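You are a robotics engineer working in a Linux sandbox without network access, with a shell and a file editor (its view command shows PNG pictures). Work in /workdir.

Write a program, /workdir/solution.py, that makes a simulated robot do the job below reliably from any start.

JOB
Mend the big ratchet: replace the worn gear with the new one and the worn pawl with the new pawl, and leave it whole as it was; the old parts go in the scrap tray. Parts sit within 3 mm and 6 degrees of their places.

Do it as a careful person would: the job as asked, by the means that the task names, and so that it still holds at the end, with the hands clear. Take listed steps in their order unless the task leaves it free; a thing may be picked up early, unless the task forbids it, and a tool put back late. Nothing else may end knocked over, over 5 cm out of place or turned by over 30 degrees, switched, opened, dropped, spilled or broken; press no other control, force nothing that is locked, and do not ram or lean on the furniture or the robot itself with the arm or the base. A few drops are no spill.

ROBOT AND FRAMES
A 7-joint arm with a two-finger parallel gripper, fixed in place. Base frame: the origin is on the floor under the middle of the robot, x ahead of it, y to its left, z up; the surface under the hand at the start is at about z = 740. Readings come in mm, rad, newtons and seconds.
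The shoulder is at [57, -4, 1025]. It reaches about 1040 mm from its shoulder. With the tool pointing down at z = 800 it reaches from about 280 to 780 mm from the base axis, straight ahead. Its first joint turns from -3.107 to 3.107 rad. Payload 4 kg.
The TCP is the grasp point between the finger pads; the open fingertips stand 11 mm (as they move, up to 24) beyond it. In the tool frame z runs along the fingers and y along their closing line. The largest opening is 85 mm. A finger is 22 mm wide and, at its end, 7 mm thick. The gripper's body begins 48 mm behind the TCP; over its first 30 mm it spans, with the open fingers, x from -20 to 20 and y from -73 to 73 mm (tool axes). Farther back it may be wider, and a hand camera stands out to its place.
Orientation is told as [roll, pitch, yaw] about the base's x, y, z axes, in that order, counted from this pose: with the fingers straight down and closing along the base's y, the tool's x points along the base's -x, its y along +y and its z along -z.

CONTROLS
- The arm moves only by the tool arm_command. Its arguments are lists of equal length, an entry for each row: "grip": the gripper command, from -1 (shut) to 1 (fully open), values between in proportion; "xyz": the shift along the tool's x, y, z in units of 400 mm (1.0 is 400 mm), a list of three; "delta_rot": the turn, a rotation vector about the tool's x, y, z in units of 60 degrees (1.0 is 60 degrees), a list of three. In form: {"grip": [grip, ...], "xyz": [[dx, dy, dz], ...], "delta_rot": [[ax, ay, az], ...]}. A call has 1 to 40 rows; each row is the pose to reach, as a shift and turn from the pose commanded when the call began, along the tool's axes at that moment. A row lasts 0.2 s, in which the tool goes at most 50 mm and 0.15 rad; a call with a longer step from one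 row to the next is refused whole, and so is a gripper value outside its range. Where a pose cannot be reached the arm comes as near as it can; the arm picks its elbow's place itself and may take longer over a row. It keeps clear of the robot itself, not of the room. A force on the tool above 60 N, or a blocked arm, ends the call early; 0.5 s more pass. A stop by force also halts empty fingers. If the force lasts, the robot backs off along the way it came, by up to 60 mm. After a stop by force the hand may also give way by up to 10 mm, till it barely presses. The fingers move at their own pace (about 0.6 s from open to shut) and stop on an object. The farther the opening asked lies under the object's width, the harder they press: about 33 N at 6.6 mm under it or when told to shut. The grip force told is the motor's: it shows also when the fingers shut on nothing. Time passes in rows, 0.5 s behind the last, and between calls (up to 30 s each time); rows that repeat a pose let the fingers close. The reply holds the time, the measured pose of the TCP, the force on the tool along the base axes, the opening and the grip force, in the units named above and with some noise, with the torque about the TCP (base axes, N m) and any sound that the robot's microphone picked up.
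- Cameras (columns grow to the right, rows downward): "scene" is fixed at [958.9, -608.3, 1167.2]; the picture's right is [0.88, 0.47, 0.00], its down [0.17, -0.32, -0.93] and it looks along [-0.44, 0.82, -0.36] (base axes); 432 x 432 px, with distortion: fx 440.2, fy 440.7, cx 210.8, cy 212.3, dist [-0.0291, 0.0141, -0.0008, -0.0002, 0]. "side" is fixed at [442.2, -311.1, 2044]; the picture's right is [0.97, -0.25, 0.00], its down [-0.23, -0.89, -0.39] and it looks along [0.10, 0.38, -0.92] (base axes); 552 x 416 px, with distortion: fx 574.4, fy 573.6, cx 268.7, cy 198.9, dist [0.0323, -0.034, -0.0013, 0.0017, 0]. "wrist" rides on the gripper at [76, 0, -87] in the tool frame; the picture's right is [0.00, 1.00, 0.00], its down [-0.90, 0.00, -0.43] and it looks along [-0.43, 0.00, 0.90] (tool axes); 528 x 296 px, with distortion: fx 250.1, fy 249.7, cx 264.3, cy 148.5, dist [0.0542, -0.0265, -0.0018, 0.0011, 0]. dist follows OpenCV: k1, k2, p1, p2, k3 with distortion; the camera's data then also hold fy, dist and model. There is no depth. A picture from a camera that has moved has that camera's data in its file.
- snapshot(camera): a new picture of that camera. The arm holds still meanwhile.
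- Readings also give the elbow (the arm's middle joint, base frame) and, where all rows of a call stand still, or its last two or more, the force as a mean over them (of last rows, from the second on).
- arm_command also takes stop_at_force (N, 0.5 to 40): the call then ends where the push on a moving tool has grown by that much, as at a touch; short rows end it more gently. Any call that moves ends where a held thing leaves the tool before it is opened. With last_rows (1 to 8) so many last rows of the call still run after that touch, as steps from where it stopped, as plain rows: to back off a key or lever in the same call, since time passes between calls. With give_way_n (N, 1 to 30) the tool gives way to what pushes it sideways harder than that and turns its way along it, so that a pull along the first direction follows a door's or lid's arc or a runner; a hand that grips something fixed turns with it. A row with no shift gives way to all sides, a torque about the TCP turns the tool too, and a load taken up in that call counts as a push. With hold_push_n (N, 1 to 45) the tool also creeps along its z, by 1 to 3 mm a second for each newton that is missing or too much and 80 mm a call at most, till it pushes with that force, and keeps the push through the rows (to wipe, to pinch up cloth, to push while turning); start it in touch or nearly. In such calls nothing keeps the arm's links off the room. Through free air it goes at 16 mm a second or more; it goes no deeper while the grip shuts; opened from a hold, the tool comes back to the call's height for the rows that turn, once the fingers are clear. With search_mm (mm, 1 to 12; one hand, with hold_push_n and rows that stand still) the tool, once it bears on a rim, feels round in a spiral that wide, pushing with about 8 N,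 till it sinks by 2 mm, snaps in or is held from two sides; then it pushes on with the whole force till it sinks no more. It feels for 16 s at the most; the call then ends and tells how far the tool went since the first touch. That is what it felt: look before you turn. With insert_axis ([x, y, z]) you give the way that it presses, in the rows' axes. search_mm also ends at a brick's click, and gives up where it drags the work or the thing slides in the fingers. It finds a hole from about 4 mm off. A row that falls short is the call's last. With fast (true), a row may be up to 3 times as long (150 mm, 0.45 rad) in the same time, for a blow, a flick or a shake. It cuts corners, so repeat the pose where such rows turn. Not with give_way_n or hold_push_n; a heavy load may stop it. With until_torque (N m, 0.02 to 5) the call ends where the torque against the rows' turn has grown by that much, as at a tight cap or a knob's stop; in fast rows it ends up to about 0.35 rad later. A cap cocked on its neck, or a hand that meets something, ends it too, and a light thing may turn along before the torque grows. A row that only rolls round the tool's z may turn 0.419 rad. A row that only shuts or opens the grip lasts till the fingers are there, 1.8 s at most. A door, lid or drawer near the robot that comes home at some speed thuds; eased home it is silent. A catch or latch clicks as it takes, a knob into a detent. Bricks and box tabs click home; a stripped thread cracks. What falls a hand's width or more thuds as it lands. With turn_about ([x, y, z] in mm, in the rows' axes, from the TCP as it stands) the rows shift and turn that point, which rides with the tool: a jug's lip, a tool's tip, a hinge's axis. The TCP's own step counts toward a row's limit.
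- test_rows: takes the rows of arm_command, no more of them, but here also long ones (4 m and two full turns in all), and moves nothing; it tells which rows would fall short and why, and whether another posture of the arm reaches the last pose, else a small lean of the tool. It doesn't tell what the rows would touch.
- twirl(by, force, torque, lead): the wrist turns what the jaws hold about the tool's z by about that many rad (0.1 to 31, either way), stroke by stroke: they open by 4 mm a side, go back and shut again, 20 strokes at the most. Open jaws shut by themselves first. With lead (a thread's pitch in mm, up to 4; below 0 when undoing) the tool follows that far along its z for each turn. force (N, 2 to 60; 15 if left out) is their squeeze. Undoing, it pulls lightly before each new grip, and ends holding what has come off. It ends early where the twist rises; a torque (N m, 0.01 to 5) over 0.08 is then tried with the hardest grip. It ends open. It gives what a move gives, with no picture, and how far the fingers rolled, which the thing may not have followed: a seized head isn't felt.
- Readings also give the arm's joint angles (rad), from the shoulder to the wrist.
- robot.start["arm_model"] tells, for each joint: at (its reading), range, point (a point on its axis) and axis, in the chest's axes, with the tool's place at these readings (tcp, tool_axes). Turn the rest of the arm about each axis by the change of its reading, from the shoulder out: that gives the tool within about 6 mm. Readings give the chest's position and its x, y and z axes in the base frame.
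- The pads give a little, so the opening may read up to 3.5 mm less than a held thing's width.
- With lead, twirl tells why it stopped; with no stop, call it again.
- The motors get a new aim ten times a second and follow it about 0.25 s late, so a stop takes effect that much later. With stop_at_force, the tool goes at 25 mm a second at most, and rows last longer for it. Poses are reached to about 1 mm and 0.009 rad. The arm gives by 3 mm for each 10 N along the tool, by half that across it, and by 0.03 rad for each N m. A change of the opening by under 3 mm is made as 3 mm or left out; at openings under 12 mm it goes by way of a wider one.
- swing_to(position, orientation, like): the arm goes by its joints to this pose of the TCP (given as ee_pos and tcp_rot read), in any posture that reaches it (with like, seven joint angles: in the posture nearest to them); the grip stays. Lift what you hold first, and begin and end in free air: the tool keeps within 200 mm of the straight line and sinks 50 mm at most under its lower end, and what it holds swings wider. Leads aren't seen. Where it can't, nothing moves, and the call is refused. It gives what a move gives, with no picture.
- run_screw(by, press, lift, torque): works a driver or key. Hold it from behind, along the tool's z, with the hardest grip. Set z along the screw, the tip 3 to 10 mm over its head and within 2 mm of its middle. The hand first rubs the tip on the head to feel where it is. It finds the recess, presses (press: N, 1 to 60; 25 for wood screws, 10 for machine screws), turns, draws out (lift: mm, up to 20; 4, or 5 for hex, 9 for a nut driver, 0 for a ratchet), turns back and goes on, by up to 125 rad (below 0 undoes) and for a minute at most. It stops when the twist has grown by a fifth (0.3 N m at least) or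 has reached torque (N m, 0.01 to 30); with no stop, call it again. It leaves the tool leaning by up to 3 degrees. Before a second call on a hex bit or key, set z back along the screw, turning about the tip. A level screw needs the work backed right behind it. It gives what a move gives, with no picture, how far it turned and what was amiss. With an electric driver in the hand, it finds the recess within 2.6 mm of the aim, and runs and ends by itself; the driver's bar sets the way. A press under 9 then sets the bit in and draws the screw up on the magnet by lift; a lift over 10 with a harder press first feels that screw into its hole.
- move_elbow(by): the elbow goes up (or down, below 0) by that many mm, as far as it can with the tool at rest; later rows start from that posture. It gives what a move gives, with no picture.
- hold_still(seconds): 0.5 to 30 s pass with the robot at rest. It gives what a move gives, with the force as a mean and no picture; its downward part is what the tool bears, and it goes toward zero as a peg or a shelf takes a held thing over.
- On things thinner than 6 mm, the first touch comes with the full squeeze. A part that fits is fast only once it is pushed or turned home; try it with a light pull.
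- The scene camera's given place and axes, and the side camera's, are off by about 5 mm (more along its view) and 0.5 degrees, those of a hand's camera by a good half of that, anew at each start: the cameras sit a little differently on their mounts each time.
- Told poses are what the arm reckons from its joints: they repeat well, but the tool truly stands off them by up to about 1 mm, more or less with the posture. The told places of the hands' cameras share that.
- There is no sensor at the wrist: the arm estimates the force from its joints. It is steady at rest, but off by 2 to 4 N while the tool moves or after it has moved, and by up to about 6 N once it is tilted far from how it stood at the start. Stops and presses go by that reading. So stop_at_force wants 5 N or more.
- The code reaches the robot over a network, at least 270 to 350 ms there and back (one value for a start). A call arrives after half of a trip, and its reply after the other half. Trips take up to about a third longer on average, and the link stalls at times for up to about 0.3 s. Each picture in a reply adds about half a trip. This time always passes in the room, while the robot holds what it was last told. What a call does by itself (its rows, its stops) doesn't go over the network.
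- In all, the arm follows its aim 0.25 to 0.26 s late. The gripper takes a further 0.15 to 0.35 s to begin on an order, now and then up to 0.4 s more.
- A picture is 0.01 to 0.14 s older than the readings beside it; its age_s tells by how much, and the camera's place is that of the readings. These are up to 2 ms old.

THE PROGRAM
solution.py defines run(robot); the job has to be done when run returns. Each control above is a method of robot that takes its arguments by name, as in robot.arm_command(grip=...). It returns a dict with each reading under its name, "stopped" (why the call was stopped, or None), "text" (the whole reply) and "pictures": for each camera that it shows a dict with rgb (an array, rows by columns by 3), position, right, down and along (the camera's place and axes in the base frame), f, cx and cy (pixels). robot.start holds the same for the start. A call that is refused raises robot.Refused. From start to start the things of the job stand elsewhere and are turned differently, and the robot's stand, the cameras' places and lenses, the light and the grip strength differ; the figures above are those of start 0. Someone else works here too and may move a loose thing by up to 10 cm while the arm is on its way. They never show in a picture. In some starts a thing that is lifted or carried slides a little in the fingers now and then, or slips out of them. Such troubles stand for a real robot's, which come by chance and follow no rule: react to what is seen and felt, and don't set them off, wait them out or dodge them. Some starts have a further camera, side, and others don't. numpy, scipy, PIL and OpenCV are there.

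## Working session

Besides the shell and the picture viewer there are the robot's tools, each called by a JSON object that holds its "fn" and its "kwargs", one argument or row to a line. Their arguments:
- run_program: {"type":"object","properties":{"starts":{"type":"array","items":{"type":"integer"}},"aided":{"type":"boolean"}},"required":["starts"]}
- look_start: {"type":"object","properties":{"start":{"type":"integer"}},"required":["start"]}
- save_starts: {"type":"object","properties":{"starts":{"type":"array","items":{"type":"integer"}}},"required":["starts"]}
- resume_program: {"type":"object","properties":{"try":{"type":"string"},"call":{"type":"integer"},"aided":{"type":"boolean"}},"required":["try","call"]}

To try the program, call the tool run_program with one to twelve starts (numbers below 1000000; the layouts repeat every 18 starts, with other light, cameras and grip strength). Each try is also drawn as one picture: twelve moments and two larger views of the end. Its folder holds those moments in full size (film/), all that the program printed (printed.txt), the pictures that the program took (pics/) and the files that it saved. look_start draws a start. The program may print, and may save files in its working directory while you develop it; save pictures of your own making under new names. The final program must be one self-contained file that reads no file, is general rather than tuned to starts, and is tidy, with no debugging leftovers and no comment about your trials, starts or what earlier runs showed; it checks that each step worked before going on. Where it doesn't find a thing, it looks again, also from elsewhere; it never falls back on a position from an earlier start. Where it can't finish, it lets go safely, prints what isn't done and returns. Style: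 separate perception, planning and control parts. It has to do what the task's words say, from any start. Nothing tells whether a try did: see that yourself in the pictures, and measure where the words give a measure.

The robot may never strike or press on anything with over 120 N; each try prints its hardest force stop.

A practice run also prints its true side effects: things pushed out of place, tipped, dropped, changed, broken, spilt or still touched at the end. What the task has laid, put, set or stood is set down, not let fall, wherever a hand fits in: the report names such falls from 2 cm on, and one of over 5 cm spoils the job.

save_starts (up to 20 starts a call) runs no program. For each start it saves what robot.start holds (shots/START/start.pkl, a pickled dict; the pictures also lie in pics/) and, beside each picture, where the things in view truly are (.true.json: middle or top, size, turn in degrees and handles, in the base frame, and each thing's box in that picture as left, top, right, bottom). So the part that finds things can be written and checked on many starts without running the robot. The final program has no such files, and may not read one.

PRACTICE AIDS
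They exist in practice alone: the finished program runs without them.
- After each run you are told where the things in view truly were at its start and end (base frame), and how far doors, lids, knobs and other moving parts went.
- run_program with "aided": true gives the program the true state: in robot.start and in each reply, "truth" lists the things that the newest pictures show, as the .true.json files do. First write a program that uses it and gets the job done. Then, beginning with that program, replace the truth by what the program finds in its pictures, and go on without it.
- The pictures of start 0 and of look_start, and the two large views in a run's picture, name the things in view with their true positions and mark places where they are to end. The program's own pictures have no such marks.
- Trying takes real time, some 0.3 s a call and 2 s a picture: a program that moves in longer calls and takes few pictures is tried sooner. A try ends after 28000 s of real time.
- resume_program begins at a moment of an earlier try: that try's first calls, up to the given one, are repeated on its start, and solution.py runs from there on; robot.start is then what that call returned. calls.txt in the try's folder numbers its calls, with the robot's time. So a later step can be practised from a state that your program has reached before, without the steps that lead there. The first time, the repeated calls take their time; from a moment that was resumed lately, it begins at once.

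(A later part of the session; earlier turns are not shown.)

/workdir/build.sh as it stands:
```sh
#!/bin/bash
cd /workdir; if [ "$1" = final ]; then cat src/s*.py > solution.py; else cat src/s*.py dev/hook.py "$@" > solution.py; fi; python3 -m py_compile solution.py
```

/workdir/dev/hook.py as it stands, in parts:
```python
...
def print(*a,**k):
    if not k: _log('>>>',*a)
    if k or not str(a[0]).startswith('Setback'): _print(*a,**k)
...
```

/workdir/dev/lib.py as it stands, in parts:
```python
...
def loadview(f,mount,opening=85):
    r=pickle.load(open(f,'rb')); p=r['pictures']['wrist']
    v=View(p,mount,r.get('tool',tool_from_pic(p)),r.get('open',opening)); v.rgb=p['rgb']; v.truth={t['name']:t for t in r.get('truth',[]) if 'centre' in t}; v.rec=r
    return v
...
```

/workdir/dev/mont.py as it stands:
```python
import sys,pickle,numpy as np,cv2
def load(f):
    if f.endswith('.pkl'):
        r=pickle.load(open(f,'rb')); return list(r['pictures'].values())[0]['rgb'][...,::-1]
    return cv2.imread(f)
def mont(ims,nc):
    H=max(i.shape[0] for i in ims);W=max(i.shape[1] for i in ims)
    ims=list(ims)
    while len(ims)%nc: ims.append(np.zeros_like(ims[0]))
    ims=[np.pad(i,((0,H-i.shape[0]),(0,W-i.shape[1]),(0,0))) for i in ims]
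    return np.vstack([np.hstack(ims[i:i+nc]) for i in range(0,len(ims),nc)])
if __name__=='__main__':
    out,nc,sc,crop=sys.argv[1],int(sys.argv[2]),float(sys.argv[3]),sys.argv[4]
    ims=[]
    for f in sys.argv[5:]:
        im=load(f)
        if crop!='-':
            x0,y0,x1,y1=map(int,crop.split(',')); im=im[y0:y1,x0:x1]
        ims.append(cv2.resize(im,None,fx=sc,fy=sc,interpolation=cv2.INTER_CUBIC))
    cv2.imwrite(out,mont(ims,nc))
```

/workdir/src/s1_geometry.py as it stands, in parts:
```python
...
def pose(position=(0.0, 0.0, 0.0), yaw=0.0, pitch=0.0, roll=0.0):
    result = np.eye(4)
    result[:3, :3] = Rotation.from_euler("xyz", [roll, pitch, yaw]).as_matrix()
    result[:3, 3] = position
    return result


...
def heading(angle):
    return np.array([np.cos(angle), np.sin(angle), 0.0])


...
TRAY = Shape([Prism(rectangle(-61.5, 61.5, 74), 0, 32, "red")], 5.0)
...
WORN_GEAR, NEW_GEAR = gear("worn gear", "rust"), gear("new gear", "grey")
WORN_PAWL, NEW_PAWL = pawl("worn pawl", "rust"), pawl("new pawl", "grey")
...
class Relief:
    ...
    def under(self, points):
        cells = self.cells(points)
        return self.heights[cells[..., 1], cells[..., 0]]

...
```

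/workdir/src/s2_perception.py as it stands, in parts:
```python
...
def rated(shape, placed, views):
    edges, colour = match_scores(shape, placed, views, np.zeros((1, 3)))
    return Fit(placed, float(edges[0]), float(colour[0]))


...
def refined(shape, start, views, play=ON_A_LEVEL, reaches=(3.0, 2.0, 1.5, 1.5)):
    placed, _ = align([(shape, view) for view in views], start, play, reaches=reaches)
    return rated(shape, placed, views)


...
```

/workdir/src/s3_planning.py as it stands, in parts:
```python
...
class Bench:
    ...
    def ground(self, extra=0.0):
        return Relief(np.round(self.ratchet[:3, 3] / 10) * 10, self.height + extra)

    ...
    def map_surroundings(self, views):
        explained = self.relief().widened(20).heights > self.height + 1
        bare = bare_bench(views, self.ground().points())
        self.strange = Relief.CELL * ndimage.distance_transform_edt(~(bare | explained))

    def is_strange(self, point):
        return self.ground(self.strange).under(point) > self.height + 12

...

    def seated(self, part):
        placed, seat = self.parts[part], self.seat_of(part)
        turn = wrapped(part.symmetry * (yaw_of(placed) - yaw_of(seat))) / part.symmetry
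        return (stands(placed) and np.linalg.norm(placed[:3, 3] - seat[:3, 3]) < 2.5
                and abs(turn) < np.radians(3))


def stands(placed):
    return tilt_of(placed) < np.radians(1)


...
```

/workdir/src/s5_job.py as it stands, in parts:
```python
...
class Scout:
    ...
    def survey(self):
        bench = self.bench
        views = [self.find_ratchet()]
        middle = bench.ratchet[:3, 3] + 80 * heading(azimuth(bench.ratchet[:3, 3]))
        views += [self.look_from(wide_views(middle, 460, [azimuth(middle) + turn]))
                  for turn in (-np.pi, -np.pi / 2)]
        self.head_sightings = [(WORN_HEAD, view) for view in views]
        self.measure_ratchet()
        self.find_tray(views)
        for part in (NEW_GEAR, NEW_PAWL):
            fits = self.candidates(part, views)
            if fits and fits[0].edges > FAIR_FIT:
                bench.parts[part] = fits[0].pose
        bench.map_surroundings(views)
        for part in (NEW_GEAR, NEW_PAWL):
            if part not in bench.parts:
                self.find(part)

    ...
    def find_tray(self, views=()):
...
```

View /tmp/a.png

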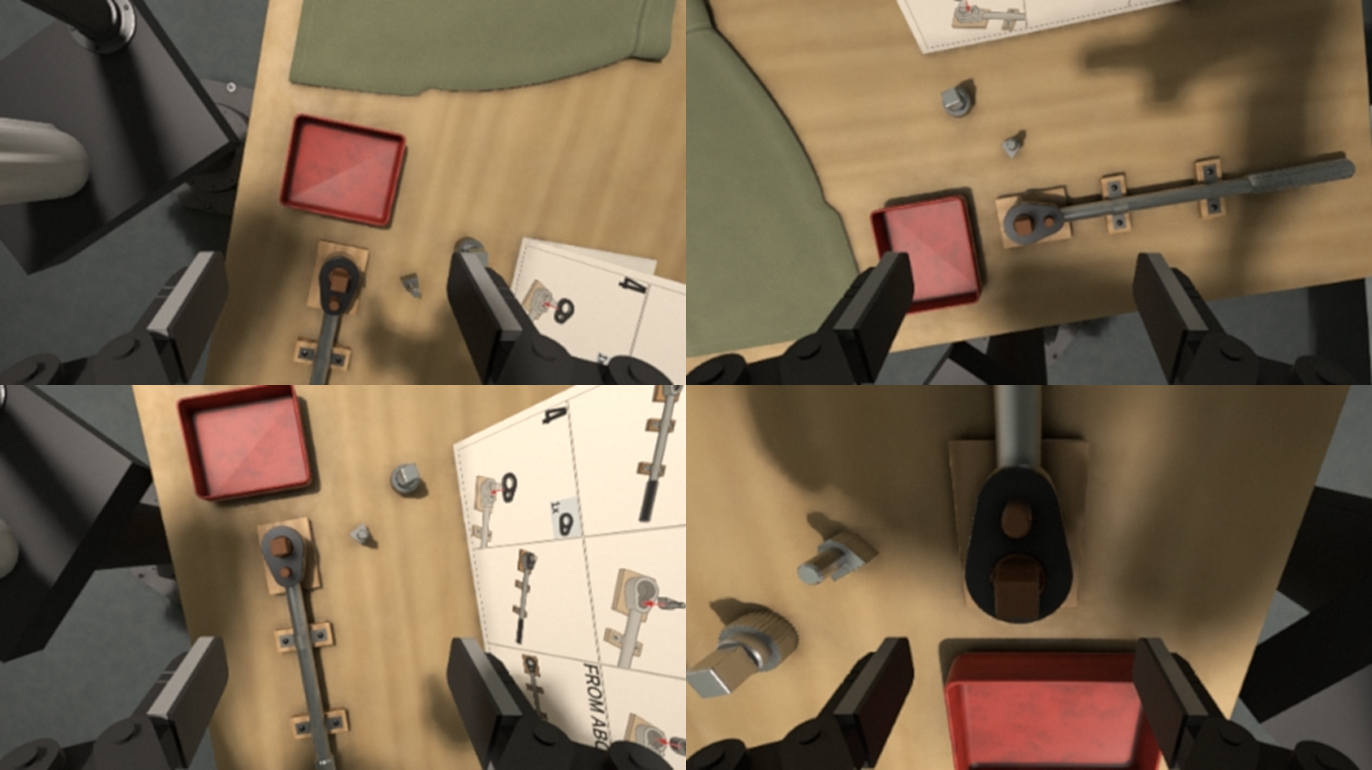

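```bash
cd /workdir; python3 - <<'E'
import re
p='src/s5_job.py'; s=open(p).read()
s=s.replace("""        self.find_tray(views)
        for part in (NEW_GEAR, NEW_PAWL):
            fits""","""        self.find_tray(views)
        bench.map_surroundings(views)
        for part in (NEW_GEAR, NEW_PAWL):
            fits""")
open(p,'w').write(s)
p='src/s3_planning.py'; s=open(p).read()
s=s.replace("self.ground(self.strange).under(point) > self.height + 12","self.ground(self.strange).under(point) > self.height + 28")
i=s.index("    def seated(self, part):"); j=s.index("def stands(placed)")
s=s[:i].rstrip()+"\n\n\n"+s[j:]
open(p,'w').write(s)
E
./build.sh
```

```text
(no output)
```

{"fn": "run_program", "kwargs": {
  "starts": [0,1,2,3,4,5,6,7,8,9,10,11],
  "aided": true
}}

```text
start 0: the program ran to its end; ended at 304 s after 126 calls; force stops 0; side effects: none; picture: runs/016_start0/film.png
truly, at the start (base frame, mm): new pawl middle [553.0, 202.0, 761.0], turned -145.0 degrees; new gear middle [507.0, 455.0, 765.0], turned -103.0 degrees; ratchet cover middle [479.0, 164.0, 780.0], turned -45.0 degrees; worn gear middle [470.0, 173.0, 782.0], turned -45.0 degrees; worn pawl middle [492.0, 151.0, 778.0], turned -45.0 degrees; scrap tray top [354.0, 255.0, 744.0], turned -45.0 degrees; scrap tray middle [354.0, 255.0, 756.0], turned -45.0 degrees
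truly, at the end (base frame, mm): new pawl middle [493.0, 151.0, 778.0], turned -45.0 degrees; new gear middle [470.0, 174.0, 782.0], turned -45.0 degrees; ratchet cover middle [479.0, 164.0, 780.0], turned -45.0 degrees; worn gear middle [335.0, 230.0, 769.0], turned -30.0 degrees; worn pawl middle [375.0, 273.0, 765.0], turned -30.0 degrees; scrap tray top [354.0, 255.0, 744.0], turned -45.0 degrees; scrap tray middle [354.0, 255.0, 756.0], turned -45.0 degrees; leaflet middle [822.0, 403.0, 873.0], turned -44.0 degrees
The ratchet is mended.

start 1: the program ran to its end; ended at 420 s after 169 calls; force stops 0; side effects: none; picture: runs/016_start1/film.png
truly, at the start (base frame, mm): new pawl middle [663.0, 401.0, 761.0], turned 106.0 degrees; new gear middle [520.0, 497.0, 765.0], turned 90.0 degrees; ratchet cover middle [550.0, 306.0, 780.0], turned -45.0 degrees; worn gear middle [541.0, 315.0, 782.0], turned -45.0 degrees; worn pawl middle [563.0, 292.0, 778.0], turned -45.0 degrees; scrap tray top [424.0, 396.0, 744.0], turned -45.0 degrees; scrap tray middle [424.0, 396.0, 756.0], turned -45.0 degrees
truly, at the end (base frame, mm): new pawl middle [564.0, 293.0, 778.0], turned -45.0 degrees; new gear middle [541.0, 315.0, 782.0], turned 45.0 degrees; ratchet cover middle [550.0, 306.0, 780.0], turned -45.0 degrees; worn gear middle [405.0, 375.0, 769.0], turned -30.0 degrees; worn pawl middle [449.0, 417.0, 765.0], turned -31.0 degrees; scrap tray top [424.0, 396.0, 744.0], turned -45.0 degrees; scrap tray middle [424.0, 396.0, 756.0], turned -45.0 degrees; leaflet middle [896.0, 532.0, 873.0], turned -49.0 degrees
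The ratchet is mended.

start 2: the program ran to its end; ended at 296 s after 130 calls; force stops 0; side effects: none; picture: runs/016_start2/film.png
truly, at the start (base frame, mm): new pawl middle [644.0, 110.0, 761.0], turned -137.0 degrees; new gear middle [537.0, 338.0, 765.0], turned -67.0 degrees; ratchet cover middle [479.0, 164.0, 780.0], turned -45.0 degrees; worn gear middle [470.0, 173.0, 782.0], turned -45.0 degrees; worn pawl middle [492.0, 151.0, 778.0], turned -45.0 degrees; scrap tray top [354.0, 255.0, 744.0], turned -45.0 degrees; scrap tray middle [354.0, 255.0, 756.0], turned -45.0 degrees
truly, at the end (base frame, mm): new pawl middle [492.0, 151.0, 778.0], turned -44.0 degrees; new gear middle [470.0, 174.0, 782.0], turned -135.0 degrees; ratchet cover middle [479.0, 164.0, 780.0], turned -45.0 degrees; worn gear middle [336.0, 234.0, 769.0], turned -30.0 degrees; worn pawl middle [380.0, 275.0, 765.0], turned -30.0 degrees; scrap tray top [354.0, 255.0, 744.0], turned -45.0 degrees; scrap tray middle [354.0, 255.0, 756.0], turned -45.0 degrees; leaflet middle [765.0, 449.0, 873.0], turned -44.0 degrees
The ratchet is mended.

start 3: the program ran to its end; ended at 841 s after 320 calls; force stops 0; side effects: none; picture: runs/016_start3/film.png
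truly, at the start (base frame, mm): new pawl middle [477.0, 544.0, 761.0], turned -9.0 degrees; new gear middle [462.0, 362.0, 765.0], turned -22.0 degrees; ratchet cover middle [409.0, 306.0, 780.0], turned -45.0 degrees; worn gear middle [399.0, 315.0, 782.0], turned -45.0 degrees; worn pawl middle [422.0, 292.0, 778.0], turned -45.0 degrees; scrap tray top [283.0, 396.0, 744.0], turned -45.0 degrees
truly, at the end (base frame, mm): new pawl middle [477.0, 544.0, 761.0], turned -9.0 degrees; new gear middle [462.0, 362.0, 765.0], turned -22.0 degrees; ratchet cover middle [321.0, 240.0, 744.0], turned -30.0 degrees; worn gear middle [263.0, 375.0, 769.0], turned -30.0 degrees; worn pawl middle [305.0, 418.0, 765.0], turned -30.0 degrees; scrap tray top [283.0, 396.0, 744.0], turned -45.0 degrees; scrap tray middle [283.0, 396.0, 756.0], turned -45.0 degrees
Not done: fit the new pawl; fit the new gear; put the cover back on

start 4: the program ran to its end; ended at 286 s after 120 calls; force stops 0; side effects: none; picture: runs/016_start4/film.png
truly, at the start (base frame, mm): new pawl middle [568.0, 140.0, 761.0], turned -44.0 degrees; new gear middle [563.0, 293.0, 765.0], turned -146.0 degrees; ratchet cover middle [479.0, 164.0, 780.0], turned -45.0 degrees; worn gear middle [470.0, 173.0, 782.0], turned -45.0 degrees; worn pawl middle [492.0, 151.0, 778.0], turned -45.0 degrees; scrap tray top [354.0, 255.0, 744.0], turned -45.0 degrees; scrap tray middle [354.0, 255.0, 756.0], turned -45.0 degrees
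truly, at the end (base frame, mm): new pawl middle [493.0, 151.0, 778.0], turned -45.0 degrees; new gear middle [470.0, 173.0, 782.0], turned 135.0 degrees; ratchet cover middle [479.0, 164.0, 780.0], turned -45.0 degrees; worn gear middle [333.0, 232.0, 769.0], turned -60.0 degrees; worn pawl middle [378.0, 273.0, 765.0], turned -60.0 degrees; scrap tray top [354.0, 255.0, 744.0], turned -45.0 degrees; scrap tray middle [354.0, 255.0, 756.0], turned -45.0 degrees; leaflet middle [809.0, 381.0, 873.0], turned -45.0 degrees
The ratchet is mended.

start 5: the program ran to its end; ended at 294 s after 123 calls; force stops 0; side effects: none; picture: runs/016_start5/film.png
truly, at the start (base frame, mm): new pawl middle [517.0, 359.0, 761.0], turned -1.0 degrees; new gear middle [554.0, 286.0, 765.0], turned 33.0 degrees; ratchet cover middle [409.0, 306.0, 780.0], turned -45.0 degrees; worn gear middle [399.0, 315.0, 782.0], turned -45.0 degrees; worn pawl middle [422.0, 292.0, 778.0], turned -45.0 degrees; scrap tray top [283.0, 396.0, 744.0], turned -45.0 degrees; scrap tray middle [283.0, 396.0, 756.0], turned -45.0 degrees; leaflet middle [560.0, 556.0, 873.0], turned -34.0 degrees
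truly, at the end (base frame, mm): new pawl middle [422.0, 293.0, 778.0], turned -45.0 degrees; new gear middle [400.0, 315.0, 782.0], turned -45.0 degrees; ratchet cover middle [409.0, 306.0, 780.0], turned -45.0 degrees; worn gear middle [264.0, 375.0, 769.0], turned -60.0 degrees; worn pawl middle [306.0, 418.0, 765.0], turned -60.0 degrees; scrap tray top [283.0, 396.0, 744.0], turned -45.0 degrees; scrap tray middle [283.0, 396.0, 756.0], turned -45.0 degrees; leaflet middle [560.0, 556.0, 873.0], turned -34.0 degrees
The ratchet is mended.

start 6: the program ran to its end; ended at 343 s after 145 calls; force stops 0; side effects: none; picture: runs/016_start6/film.png
truly, at the start (base frame, mm): new pawl middle [640.0, 280.0, 761.0], turned -113.0 degrees; new gear middle [452.0, 508.0, 765.0], turned -96.0 degrees; ratchet cover middle [479.0, 306.0, 780.0], turned -45.0 degrees; worn gear middle [470.0, 315.0, 782.0], turned -45.0 degrees; worn pawl middle [492.0, 292.0, 778.0], turned -45.0 degrees; scrap tray top [353.0, 396.0, 744.0], turned -45.0 degrees
truly, at the end (base frame, mm): new pawl middle [493.0, 292.0, 778.0], turned -45.0 degrees; new gear middle [470.0, 315.0, 782.0], turned -135.0 degrees; ratchet cover middle [479.0, 306.0, 780.0], turned -45.0 degrees; worn gear middle [334.0, 376.0, 769.0], turned -60.0 degrees; worn pawl middle [377.0, 418.0, 765.0], turned -58.0 degrees; scrap tray top [353.0, 396.0, 744.0], turned -45.0 degrees; scrap tray middle [353.0, 396.0, 756.0], turned -45.0 degrees; leaflet middle [770.0, 467.0, 873.0], turned -33.0 degrees
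The ratchet is mended.

start 7: the program ran to its end; ended at 289 s after 124 calls; force stops 0; side effects: none; picture: runs/016_start7/film.png
truly, at the start (base frame, mm): new pawl middle [612.0, 208.0, 761.0], turned -178.0 degrees; new gear middle [542.0, 338.0, 765.0], turned 149.0 degrees; ratchet cover middle [479.0, 235.0, 780.0], turned -45.0 degrees; worn gear middle [470.0, 244.0, 782.0], turned -45.0 degrees; worn pawl middle [492.0, 222.0, 778.0], turned -45.0 degrees; scrap tray top [353.0, 325.0, 744.0], turned -45.0 degrees; scrap tray middle [353.0, 325.0, 756.0], turned -45.0 degrees
truly, at the end (base frame, mm): new pawl middle [493.0, 222.0, 778.0], turned -45.0 degrees; new gear middle [471.0, 244.0, 782.0], turned -136.0 degrees; ratchet cover middle [479.0, 235.0, 780.0], turned -45.0 degrees; worn gear middle [335.0, 304.0, 769.0], turned -60.0 degrees; worn pawl middle [377.0, 347.0, 765.0], turned -60.0 degrees; scrap tray top [354.0, 325.0, 744.0], turned -45.0 degrees; scrap tray middle [354.0, 325.0, 756.0], turned -45.0 degrees; leaflet middle [773.0, 454.0, 873.0], turned -49.0 degrees
The ratchet is mended.

start 8: the program ran to its end; ended at 306 s after 125 calls; force stops 0; side effects: none; picture: runs/016_start8/film.png
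truly, at the start (base frame, mm): new pawl middle [478.0, 412.0, 761.0], turned -76.0 degrees; new gear middle [341.0, 213.0, 765.0], turned 43.0 degrees; ratchet cover middle [373.0, 270.0, 780.0], turned -45.0 degrees; worn gear middle [364.0, 279.0, 782.0], turned -45.0 degrees; worn pawl middle [386.0, 257.0, 778.0], turned -45.0 degrees; scrap tray top [247.0, 361.0, 744.0], turned -45.0 degrees
truly, at the end (base frame, mm): new pawl middle [387.0, 256.0, 778.0], turned -45.0 degrees; new gear middle [365.0, 280.0, 782.0], turned -45.0 degrees; ratchet cover middle [373.0, 270.0, 780.0], turned -46.0 degrees; worn gear middle [230.0, 341.0, 769.0], turned -60.0 degrees; worn pawl middle [273.0, 382.0, 765.0], turned -58.0 degrees; scrap tray top [247.0, 361.0, 744.0], turned -45.0 degrees; scrap tray middle [247.0, 361.0, 756.0], turned -45.0 degrees; leaflet middle [735.0, 427.0, 873.0], turned -50.0 degrees
The ratchet is mended.

start 9: the program ran to its end; ended at 459 s after 187 calls; force stops 0; side effects: none; picture: runs/016_start9/film.png
truly, at the start (base frame, mm): new pawl middle [362.0, 291.0, 761.0], turned 75.0 degrees; new gear middle [343.0, 162.0, 765.0], turned -123.0 degrees; ratchet cover middle [409.0, 235.0, 780.0], turned -45.0 degrees; worn gear middle [400.0, 244.0, 782.0], turned -45.0 degrees; worn pawl middle [422.0, 222.0, 778.0], turned -45.0 degrees; scrap tray top [445.0, 380.0, 744.0], turned -122.0 degrees; scrap tray middle [445.0, 380.0, 756.0], turned -122.0 degrees
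truly, at the end (base frame, mm): new pawl middle [422.0, 222.0, 778.0], turned -46.0 degrees; new gear middle [399.0, 245.0, 782.0], turned -135.0 degrees; ratchet cover middle [409.0, 235.0, 780.0], turned -45.0 degrees; worn gear middle [418.0, 350.0, 769.0], turned -30.0 degrees; worn pawl middle [472.0, 366.0, 765.0], turned -31.0 degrees; scrap tray top [445.0, 380.0, 744.0], turned -122.0 degrees; scrap tray middle [445.0, 380.0, 756.0], turned -122.0 degrees; leaflet middle [733.0, 438.0, 873.0], turned -44.0 degrees
The ratchet is mended.

start 10: the program ran to its end; ended at 307 s after 131 calls; force stops 0; side effects: none; picture: runs/016_start10/film.png
truly, at the start (base frame, mm): new pawl middle [414.0, 377.0, 761.0], turned -177.0 degrees; new gear middle [520.0, 405.0, 765.0], turned 80.0 degrees; ratchet cover middle [373.0, 270.0, 780.0], turned -45.0 degrees; worn gear middle [364.0, 279.0, 782.0], turned -45.0 degrees; worn pawl middle [386.0, 257.0, 778.0], turned -45.0 degrees; scrap tray top [247.0, 361.0, 744.0], turned -45.0 degrees; scrap tray middle [247.0, 361.0, 756.0], turned -45.0 degrees
truly, at the end (base frame, mm): new pawl middle [387.0, 257.0, 778.0], turned -44.0 degrees; new gear middle [365.0, 280.0, 782.0], turned 45.0 degrees; ratchet cover middle [373.0, 270.0, 780.0], turned -46.0 degrees; worn gear middle [228.0, 343.0, 769.0], turned -60.0 degrees; worn pawl middle [273.0, 384.0, 765.0], turned -60.0 degrees; scrap tray top [247.0, 361.0, 744.0], turned -45.0 degrees; scrap tray middle [247.0, 361.0, 756.0], turned -45.0 degrees; leaflet middle [708.0, 494.0, 873.0], turned -47.0 degrees
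The ratchet is mended.

start 11: the program ran to its end; ended at 297 s after 130 calls; force stops 0; side effects: none; picture: runs/016_start11/film.png
truly, at the start (base frame, mm): new pawl middle [218.0, 498.0, 761.0], turned 36.0 degrees; new gear middle [358.0, 551.0, 765.0], turned -16.0 degrees; ratchet cover middle [273.0, 405.0, 780.0], turned 0.0 degrees; worn gear middle [260.0, 405.0, 782.0], turned 0.0 degrees; worn pawl middle [292.0, 405.0, 778.0], turned 0.0 degrees; scrap tray top [120.0, 380.0, 744.0], turned 0.0 degrees; scrap tray middle [120.0, 380.0, 756.0], turned 0.0 degrees
truly, at the end (base frame, mm): new pawl middle [292.0, 405.0, 778.0], turned -1.0 degrees; new gear middle [260.0, 406.0, 782.0], turned -91.0 degrees; ratchet cover middle [273.0, 405.0, 780.0], turned 0.0 degrees; worn gear middle [122.0, 412.0, 769.0], turned 0.0 degrees; worn pawl middle [120.0, 351.0, 765.0], turned 0.0 degrees; scrap tray top [120.0, 380.0, 744.0], turned 0.0 degrees; scrap tray middle [120.0, 380.0, 756.0], turned 0.0 degrees; leaflet middle [304.0, 781.0, 873.0], turned -10.0 degrees
The ratchet is mended.
```

```bash
cd /workdir; grep -H "EVENT\|>>>\| ! \|tumbled" runs/016_*/log.txt | grep -v "heard: pop'\] \[\|heard: snap\|is mended" | sed 's/runs.016_//; s/.log.txt//' | cut -c1-230
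```

```text
start1:#6 t16   !  ['out of reach, approached as far as the arm can: row 15 (row 15: joint 4, 6 at its end (1 is at the shoulder); short by 4.0 mm and 0.14 rad)'] [591.8, 371.8, 1093.8] 85.1 [0.7, -2.3, 1.8]
start1:#50 t121   ! stopped in row 8: the held thing left the tool; the commanded pose is  [] [564.0, 293.0, 839.0] 0.0 [1.7, -1.2, 0.9]
start1:#50 t121 >>> Setback: the held thing left the tool
start1:#85 t204 EVENT new pawl since #84: [663.0, 401.0, 762.0] -> [620.0, 400.0, 750.0] tool d[-39. -15.  34.] tilt 0->90 z [736.0, 764.0]
start1:#85 t204   ! stopped in row 15: the held thing left the tool; the commanded pose is [] [623.5, 361.9, 810.7] 0.0 [2.4, -0.2, 1.2]
start1:#85 t204 >>> Setback: the held thing left the tool
start1:#94 t224 tumbled new pawl [624.9 379.6 749.3] y106.2 t90.9 e0.53 c0.97 ERR [-0.1  0.5 -1. ] TRUE y11.0 t90 6s
start1:#105 t264 EVENT new pawl since #104: [612.0, 112.0, 763.0] -> [608.0, 115.0, 761.0] tool d[-4. -1. -4.] tilt 14->0 z [740.0, 783.0]
start11:#128 t294   ! stopped in row 3: the held thing left the tool; the commanded pose is  [] [268.1, 405.5, 818.8] 34.4 [-0.1, -0.6, -1.9]
start3:#76 t182 tumbled new pawl [430.9 317.9 773.2] y23.1 t102.2 e0.14 c0.43 ERR [ -66.8 -229.     7.1] TRUE y-9.0 t0 6s
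start3:#77 t196   !  ["out of reach, approached as far as the arm can: row 24 (row 24: the arm would meet the robot's body; short by 21.0 mm and 0.035 rad)"] [-212.0, 460.0, 996.8] 85.2 [0.1, -0.3, 0.2]
start3:#88 t220 >>> Setback: the new pawl was not found
start3:#105 t261 tumbled new pawl [401.5 324.8 797.0] y158.3 t155.6 e0.13 c0.48 ERR [ -79.9 -227.    16.5] TRUE y-9.0 t0 6s
start3:#106 t274   !  ["out of reach, approached as far as the arm can: row 24 (row 24: the arm would meet the robot's body; short by 7.0 mm and 0.017 rad)"] [-249.6, 449.0, 1009.0] 85.2 [0.2, -1.3, -1.1]
start3:#129 t321 tumbled new pawl [190.2 369.2 782.2] y43.6 t176.5 e0.25 c0.00 ERR [-287.5 -174.3   -0.3] TRUE y-9.0 t0 6s
start3:#129 t321 >>> Setback: the new pawl was not found
start3:#149 t368 tumbled new pawl [384.9 322.2 787.3] y-33.0 t106.6 e0.15 c0.48 ERR [ -72.7 -229.3   20.8] TRUE y-9.0 t0 6s
start3:#150 t384   !  ["out of reach, approached as far as the arm can: row 24 (row 24: the arm would meet the robot's body; short by 29.0 mm and 0.017 rad)"] [-232.9, 465.7, 1002.3] 85.2 [0.6, 0.7, 0.3]
start3:#161 t407 >>> Setback: the new pawl was not found
start3:#177 t448   !  ['out of reach, approached as far as the arm can: row 4 (row 4: joint 6, 7 at its end (1 is at the shoulder); short by 7.0 mm and 0.017 rad)'] [399.1, 335.3, 851.9] 85.2 [-0.1, 0.7, 0.3]
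start3:#178 t448 tumbled new pawl [428.9 323.7 773.0] y-7.0 t108.4 e0.19 c0.48 ERR [ -64.9 -231.7    4.9] TRUE y-9.0 t0 6s
start3:#195 t496 >>> Setback: the new pawl was not found
start3:#212 t537 tumbled new pawl [366.1 320.1 795.9] y-6.5 t123.3 e0.14 c0.49 ERR [ -97.7 -236.4   23.4] TRUE y-9.0 t0 6s
start3:#213 t550   !  ["out of reach, approached as far as the arm can: row 24 (row 24: the arm would meet the robot's body; short by 31.0 mm and 0.07 rad)"] [-204.0, 457.2, 992.9] 85.2 [1.1, -0.7, -0.8]
start3:#226 t582 tumbled new pawl [146.2 215.2 738.2] y100.0 t81.6 e0.17 c1.00 ERR [-329.8 -350.2  -20.2] TRUE y-9.0 t0 6s
start3:#234 t609 >>> Setback: the new pawl was not found
start3:#251 t651 tumbled new pawl [433.8 318.5 770.4] y16.8 t98.7 e0.13 c0.43 ERR [ -63.4 -231.8    5.4] TRUE y-9.0 t0 6s
start3:#252 t663   !  ["out of reach, approached as far as the arm can: row 24 (row 24: the arm would meet the robot's body; short by 27.0 mm and 0.052 rad)"] [-205.4, 458.7, 994.6] 85.2 [-0.1, -2.3, -0.3]
start3:#263 t686 >>> Setback: the new pawl was not found
start3:#280 t727 tumbled new pawl [395.2 327.6 768.0] y-66.9 t102.4 e0.20 c0.46 ERR [ -70.1 -234.     3. ] TRUE y-9.0 t0 6s
start3:#292 t766 >>> Setback: the new pawl was not found
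start3:#309 t808 tumbled new pawl [398.8 329.1 793.0] y-89.6 t145.3 e0.17 c0.46 ERR [ -80.1 -227.7   14.7] TRUE y-9.0 t0 6s
start3:#310 t820   !  ["out of reach, approached as far as the arm can: row 24 (row 24: the arm would meet the robot's body; short by 21.0 mm and 0.035 rad)"] [-212.8, 459.5, 997.9] 85.2 [-1.3, 0.5, -0.2]
start3:#319 t839 >>> Setback: the new pawl was not found
start3:#320 t840 >>> Not done: fit the new pawl; fit the new gear; put the cover back on
start5:#59 t143 EVENT new gear since #58: [554.0, 286.0, 765.0] -> [498.0, 291.0, 765.0] tool d[  87. -142.   -6.] tilt 0->0 z [740.0, 790.0]
start6:#23 t64 EVENT ratchet cover since #22: [479.0, 306.0, 780.0] -> [398.0, 260.0, 744.0] tool d[27.  9. 22.] tilt 0->0 z [740.0, 748.0]
start6:#23 t64 >>> Setback: the held thing left the tool
start6:#32 t85 tumbled cover [392.3 271.6 739.3] y-59.2 t0.8 e0.83 c0.91 ERR [ 0.9  0.4 -0.7] TRUE y-59.0 t0 7s
start6:#110 t266 EVENT new gear since #109: [452.0, 508.0, 765.0] -> [470.0, 316.0, 826.0] tool d[-0. -0.  5.] tilt 0->0 z [801.0, 851.0]
start9:#35 t97 >>> Setback: the scrap tray is not where it was
start9:#64 t164 >>> Setback: the scrap tray is not where it was
start9:#81 t206 >>> Setback: the scrap tray is not where it was
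start9:#142 t353 EVENT new gear since #141: [343.0, 162.0, 765.0] -> [365.0, 196.0, 765.0] tool d[10. 15. 58.] tilt 0->0 z [740.0, 790.0]
start9:#142 t353   ! stopped in row 13: the held thing left the tool; the commanded pose is [] [377.9, 210.2, 851.0] 0.0 [-0.8, -1.5, -1.0]
start9:#142 t353 >>> Setback: the held thing left the tool
```

```bash
cd /workdir; head -30 runs/016_start3/log.txt | cut -c1-260; echo; sed -n 1,30p runs/016_start9/log.txt | cut -c1-200; ls runs/016_start3/v0[0-9]*.pkl | head -20; python3 dev/mont.py /tmp/a.png 2 1.3 - $(ls runs/016_start3/v0*.pkl | head -3) $(ls runs/016_start9/v0*.pkl | sed -n '8p')
```

```text
#17 t42 top 2.1
#17 t42 calibrated [398.2 314.5 738.0] y-44.8 t0.0 [0.6, 0.61, 0.6, 0.57, 0.69, 0.64]
#17 t42 cands new gear [459.7 361.6 738.0] y66.5 t0.0 e0.52 c0.92 | [-53.1 503.5 738.0] y63.9 t0.0 e0.27 c0.97 | [594.3 134.5 773.0] y9.5 t0.0 e0.23 c0.53 | ERR [-2.3 -0.4 -2. ] TRUE y-22.0 t0
#17 t42 cands new pawl [-42.7 507.3 738.0] y121.2 t0.0 e0.32 c0.96 | [476.7 543.2 738.0] y-10.7 t0.0 e0.36 c0.74 | [596.0 123.8 773.0] y138.6 t0.0 e0.37 c0.69 | ERR [-519.3  -37.4   -1.5] TRUE y-9.0 t0
#22 t61 grasped cover 54.8 lean 0
#23 t66   !  ['heard: pop'] [309.3, 246.6, 782.8] 54.8 [1.8, -0.5, -0.4]
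#27 t72 lower cover True 0.4 pitch 0 ERR [-1.   0.  -1.9] TRUE y-30.0 t0
#30 t76 confirm cover [308.8 245.9 738.1] y-30.2 t0.3 e0.80 ERR [-0.9 -0.6 -1.9] TRUE y-30.0 t0
#36 t90 grasped worn gear 18.8 lean 0
#40 t100 lower worn gear True 0.0 pitch 0 ERR [-0.6  0.2 -1.9] TRUE y-30.0 t0
#43 t104 confirm worn gear [262.7 373.9 742.1] y-29.9 t0.2 e0.62 ERR [-0.2 -1.  -1.9] TRUE y-30.0 t0
#48 t117 grasped worn pawl 12.0 lean 0
#52 t127 lower worn pawl True -0.2 pitch 0 ERR [-0.4 -1.2 -2.5] TRUE y-30.0 t0
#55 t131 confirm worn pawl [305.3 416.9 742.0] y-30.5 t0.1 e0.66 ERR [-0.5 -0.7 -1.5] TRUE y-30.0 t0
#59 t141 calibrated [398.2 314.6 738.0] y-44.8 t0.0 [0.6, 0.61, 0.6, 0.57, 0.68, 0.64, 0.67, 0.62]
#61 t146 standing new pawl 1 [-58.2 519.8 738.0] y113.0 t0.0 e0.16 c0.94 ERR [-534.8  -25.    -1.5] TRUE y-9.0 t0
#63 t150 cands new pawl [326.8 714.8 738.0] y-154.7 t0.0 e0.39 c0.88 | [118.1 347.5 738.0] y114.9 t0.0 e0.39 c0.79 | ERR [-149.4  171.2   -1.5] TRUE y-9.0 t0
#65 t155 standing new pawl 1 [326.5 695.1 738.0] y-88.5 t0.0 e0.16 c0.02 ERR [-150.5  151.9   -1.5] TRUE y-9.0 t0
#67 t160 standing new pawl 1 [131.8 331.0 738.0] y-19.0 t0.0 e0.27 c0.93 ERR [-346.  -212.7   -1.5] TRUE y-9.0 t0
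#69 t165 standing new pawl 1 [400.7 324.6 755.0] y79.5 t0.0 e0.23 c0.97 ERR [ -76.5 -220.2   15.5] TRUE y-9.0 t0
#71 t170 standing new pawl 2 [402.0 324.5 755.0] y114.9 t0.0 e0.26 c0.97 ERR [ -74.6 -220.2   15.5] TRUE y-9.0 t0
#76 t182 tumbled new pawl [430.9 317.9 773.2] y23.1 t102.2 e0.14 c0.43 ERR [ -66.8 -229.     7.1] TRUE y-9.0 t0 6s
#77 t196   !  ["out of reach, approached as far as the arm can: row 24 (row 24: the arm would meet the robot's body; short by 21.0 mm and 0.035 rad)"] [-212.0, 460.0, 996.8] 85.2 [0.1, -0.3, 0.2]
#78 t196 cands new pawl 
#80 t200 cands new pawl [119.7 347.2 738.0] y110.8 t0.0 e0.22 c0.31 | ERR [-357.  -197.5   -1.5] TRUE y-9.0 t0
#82 t205 cands new pawl [141.6 329.5 738.0] y114.8 t0.0 e0.33 c0.93 | ERR [-335.1 -215.3   -1.5] TRUE y-9.0 t0
#84 t210 standing new pawl 1 [149.3 315.1 738.0] y-21.5 t0.0 e0.25 c0.91 ERR [-328.5 -228.6   -1.5] TRUE y-9.0 t0
#86 t214 cands new pawl [361.5 539.9 738.0] y-152.1 t0.0 e0.43 c0.86 | ERR [-114.8   -3.8   -1.5] TRUE y-9.0 t0
#88 t220 standing new pawl 1 [344.7 545.0 738.0] y-73.1 t0.0 e0.01 c0.00 ERR [-132.5    1.8   -1.5] TRUE y-9.0 t0
#88 t220 >>> Setback: the new pawl was not found

#17 t42 top -0.4
#17 t42 calibrated [400.4 244.0 738.9] y-45.0 t0.0 [0.64, 0.65, 0.64, 0.67, 0.75, 0.71]
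#17 t42 cands new gear [344.8 162.4 738.9] y58.3 t0.0 e0.53 c0.76 | [344.8 162.5 738.9] y58.6 t0.0 e0.52 c0.75 | [349.9 173.3 738.9] y69.1 t0.0 e0.36 c0.43 | ERR [ 1.8  0.4 -1.1] TRUE y-123.0 t0
#17 t42 cands new pawl [362.9 292.6 738.9] y75.6 t0.0 e0.46 c0.97 | [592.1 60.6 773.9] y44.3 t0.0 e0.30 c0.74 | [472.8 155.0 773.9] y114.7 t0.0 e0.33 c0.59 | ERR [ 0.7  0.8 -0.6] TRUE y75.0 t0
#22 t64 grasped cover 54.7 lean 0
#23 t69   !  ['heard: pop'] [533.4, 262.3, 783.0] 54.7 [-1.2, -0.6, 0.6]
#25 t74 lower cover True 0.3 pitch 0 ERR [ 1.  -1.  -1.1] TRUE y-31.0 t0
#28 t78 confirm cover [533.1 263.1 738.9] y-30.6 t0.0 e0.89 ERR [ 1.2 -0.5 -1.1] TRUE y-31.0 t0
#33 t92 grasped worn gear 18.7 lean 0
#35 t97 >>> Setback: the scrap tray is not where it was
#38 t106 lower worn gear True 0.2 pitch 0 ERR [ 0. -0. -1.] TRUE y-30.0 t0
#42 t113 standing worn gear 1 [326.4 455.7 738.9] y60.1 t0.0 e0.52 c0.91 ERR [ 0.4 -0.3 -1.1] TRUE y-30.0 t0
#44 t118 standing worn gear 2 [326.5 455.8 738.9] y60.2 t0.0 e0.55 c0.88 ERR [ 0.5 -0.2 -1.1] TRUE y-30.0 t0
#46 t120 confirm worn gear [326.6 455.8 738.9] y59.5 t0.0 e0.60 ERR [ 0.6 -0.2 -1.1] TRUE y-30.0 t0
#50 t130 grasped worn gear 18.7 lean 0
#54 t140 lower worn gear True 0.1 pitch 0 ERR [ 0.7 -0.9 -1.1] TRUE y-30.0 t0
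#57 t145 confirm worn gear [418.8 349.7 742.9] y58.5 t0.1 e0.59 ERR [ 0.9 -0.3 -1.1] TRUE y-30.0 t0
#62 t158 grasped worn pawl 11.9 lean 0
#64 t164 >>> Setback: the scrap tray is not where it was
#67 t174 lower worn pawl True 0.1 pitch 0 ERR [ 1.   0.  -1.6] TRUE y-30.0 t0
#71 t181 standing worn pawl 1 [284.8 321.3 738.9] y-30.1 t0.0 e0.59 c0.88 ERR [ 1.2 -0.3 -0.6] TRUE y-30.0 t0
#73 t186 standing worn pawl 2 [284.9 321.5 738.9] y-29.6 t0.0 e0.59 c0.86 ERR [ 1.2 -0.1 -0.6] TRUE y-30.0 t0
#75 t191 confirm worn pawl [284.9 321.3 738.9] y-29.9 t0.0 e0.60 ERR [ 1.2 -0.3 -0.6] TRUE y-30.0 t0
#79 t201 grasped worn pawl 11.9 lean 0
#81 t206 >>> Setback: the scrap tray is not where it was
#84 t215 lower worn pawl True -0.0 pitch 0 ERR [ 2.   1.  -1.6] TRUE y-30.0 t0
#88 t221 standing worn pawl 1 [323.1 461.4 738.9] y-32.9 t0.0 e0.58 c0.90 ERR [ 0.4  0.9 -0.6] TRUE y-30.0 t0
#90 t227 standing worn pawl 2 [324.1 461.4 738.9] y-27.8 t0.0 e0.58 c0.84 ERR [ 1.4  0.8 -0.6] TRUE y-30.0 t0
#92 t232 confirm worn pawl [324.2 461.2 738.9] y-29.4 t0.0 e0.61 ERR [ 1.5  0.6 -0.6] TRUE y-30.0 t0
#97 t243 grasped worn pawl 11.9 lean 0
runs/016_start3/v003.pkl
runs/016_start3/v005.pkl
runs/016_start3/v007.pkl
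runs/016_start3/v010.pkl
runs/016_start3/v012.pkl
runs/016_start3/v014.pkl
runs/016_start3/v030.pkl
runs/016_start3/v038.pkl
runs/016_start3/v043.pkl
runs/016_start3/v050.pkl
runs/016_start3/v055.pkl
runs/016_start3/v057.pkl
runs/016_start3/v059.pkl
runs/016_start3/v061.pkl
runs/016_start3/v063.pkl
runs/016_start3/v065.pkl
runs/016_start3/v067.pkl
runs/016_start3/v069.pkl
runs/016_start3/v071.pkl
runs/016_start3/v073.pkl
```

View /tmp/a.png

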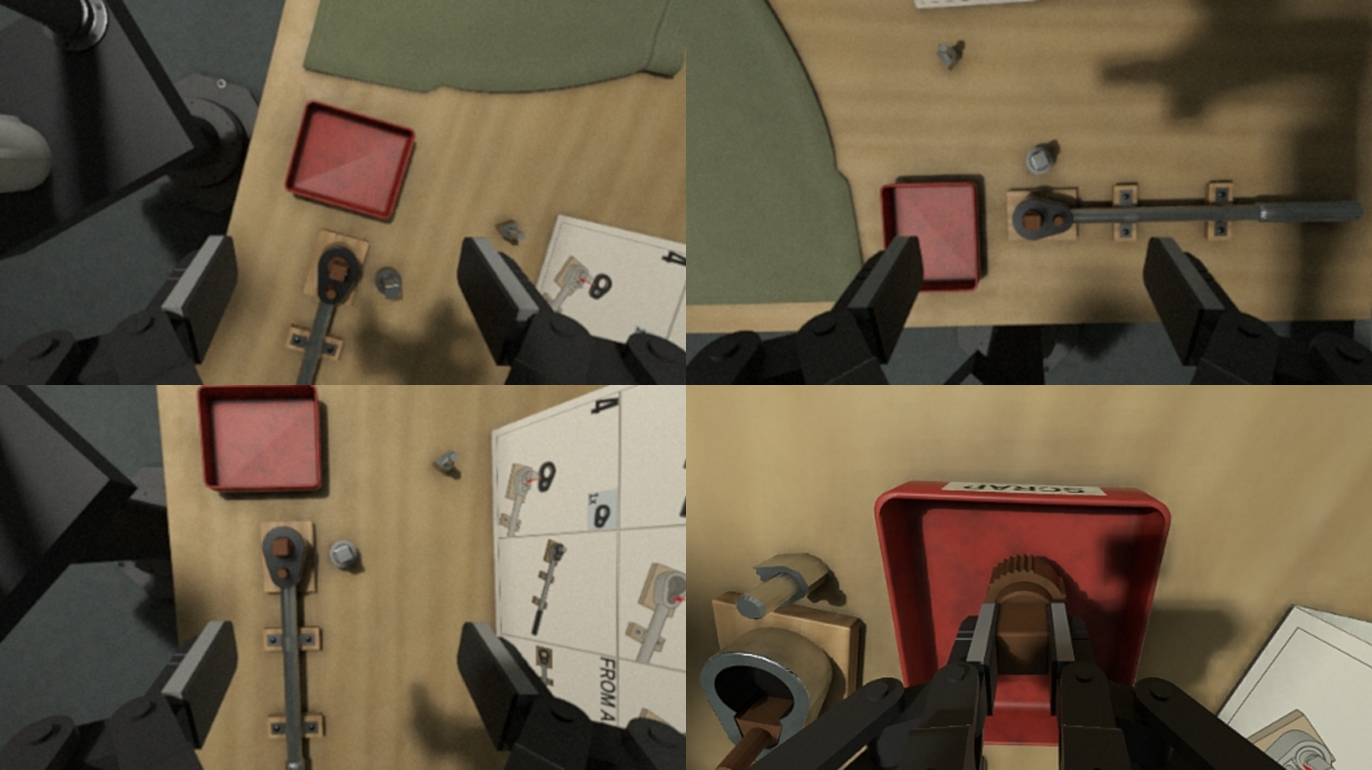

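```bash
cd /workdir; cat > dev/t_tray.py <<'E'
exec(open('/workdir/dev/lib.py').read())
import re
for d in sorted(glob.glob('runs/016_*')):
    log=open(d+'/log.txt').read()
    out=[]
    for m in re.finditer(r'#(\d+) t\d+ confirm worn',log):
        f='%s/v%03d.pkl'%(d,int(m.group(1))); r=pickle.load(open(f,'rb'))
        v=loadview(f,r['mount'])
        t=[t for t in r['truth'] if t['name']=='scrap tray' and 'centre' in t]
        if not t: continue
        T=pose([*t[0]['centre'][:2],739],np.radians(t[0]['yaw']))
        a=rated(TRAY,T,[v]); b=refined(TRAY,T,[v])
        sh=[refined(TRAY,pose(30*heading(x))@T,[v]) for x in (0.3,2.4,4.5)]
        out.append('%.2f/%.2f/%.2f [%s]'%(a.edges,b.edges,b.colour,' '.join('%.2f'%s.edges for s in sh)))
    print(d[9:],*out)
E
python3 dev/t_tray.py
```

```text
start0 0.68/0.77/0.90 [0.07 0.36 0.02] 0.75/0.81/0.86 [0.02 0.46 -0.03]
start1 0.86/0.85/0.90 [0.10 0.40 -0.01] 0.00/0.00/0.00 [0.00 0.00 0.00] 0.87/0.86/0.87 [-0.02 0.58 -0.02]
start10 0.83/0.82/0.91 [0.02 0.42 -0.05] 0.81/0.84/0.84 [0.13 0.40 -0.02]
start11 0.84/0.82/0.91 [-0.02 0.13 0.05] 0.80/0.78/0.86 [-0.02 0.00 0.03]
start2 0.74/0.80/0.90 [0.09 0.38 0.01] 0.78/0.85/0.88 [0.04 0.57 -0.02]
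start3 0.80/0.80/0.86 [0.08 0.42 0.01] 0.81/0.79/0.85 [-0.04 0.46 0.00]
start4 0.83/0.83/0.91 [0.07 0.40 -0.01] 0.81/0.83/0.85 [0.08 0.40 0.01]
start5 0.81/0.87/0.91 [0.00 0.48 -0.01] 0.79/0.79/0.84 [0.09 0.41 0.01]
start6 0.81/0.81/0.92 [0.04 0.42 -0.04] 0.79/0.83/0.86 [0.14 0.39 -0.02]
start7 0.82/0.81/0.92 [0.03 0.38 -0.03] 0.79/0.83/0.85 [0.06 0.39 -0.01]
start8 0.83/0.84/0.91 [0.02 0.44 -0.06] 0.79/0.82/0.85 [0.13 0.42 -0.01]
start9 0.61/0.75/0.93 [0.08 0.17 0.18] 0.86/0.84/0.77 [0.50 0.01 -0.02] 0.55/0.64/0.69 [0.37 0.27 0.04] 0.67/0.65/0.67 [-0.02 0.20 -0.00] 0.91/0.92/0.86 [0.04 0.13 0.12]
```

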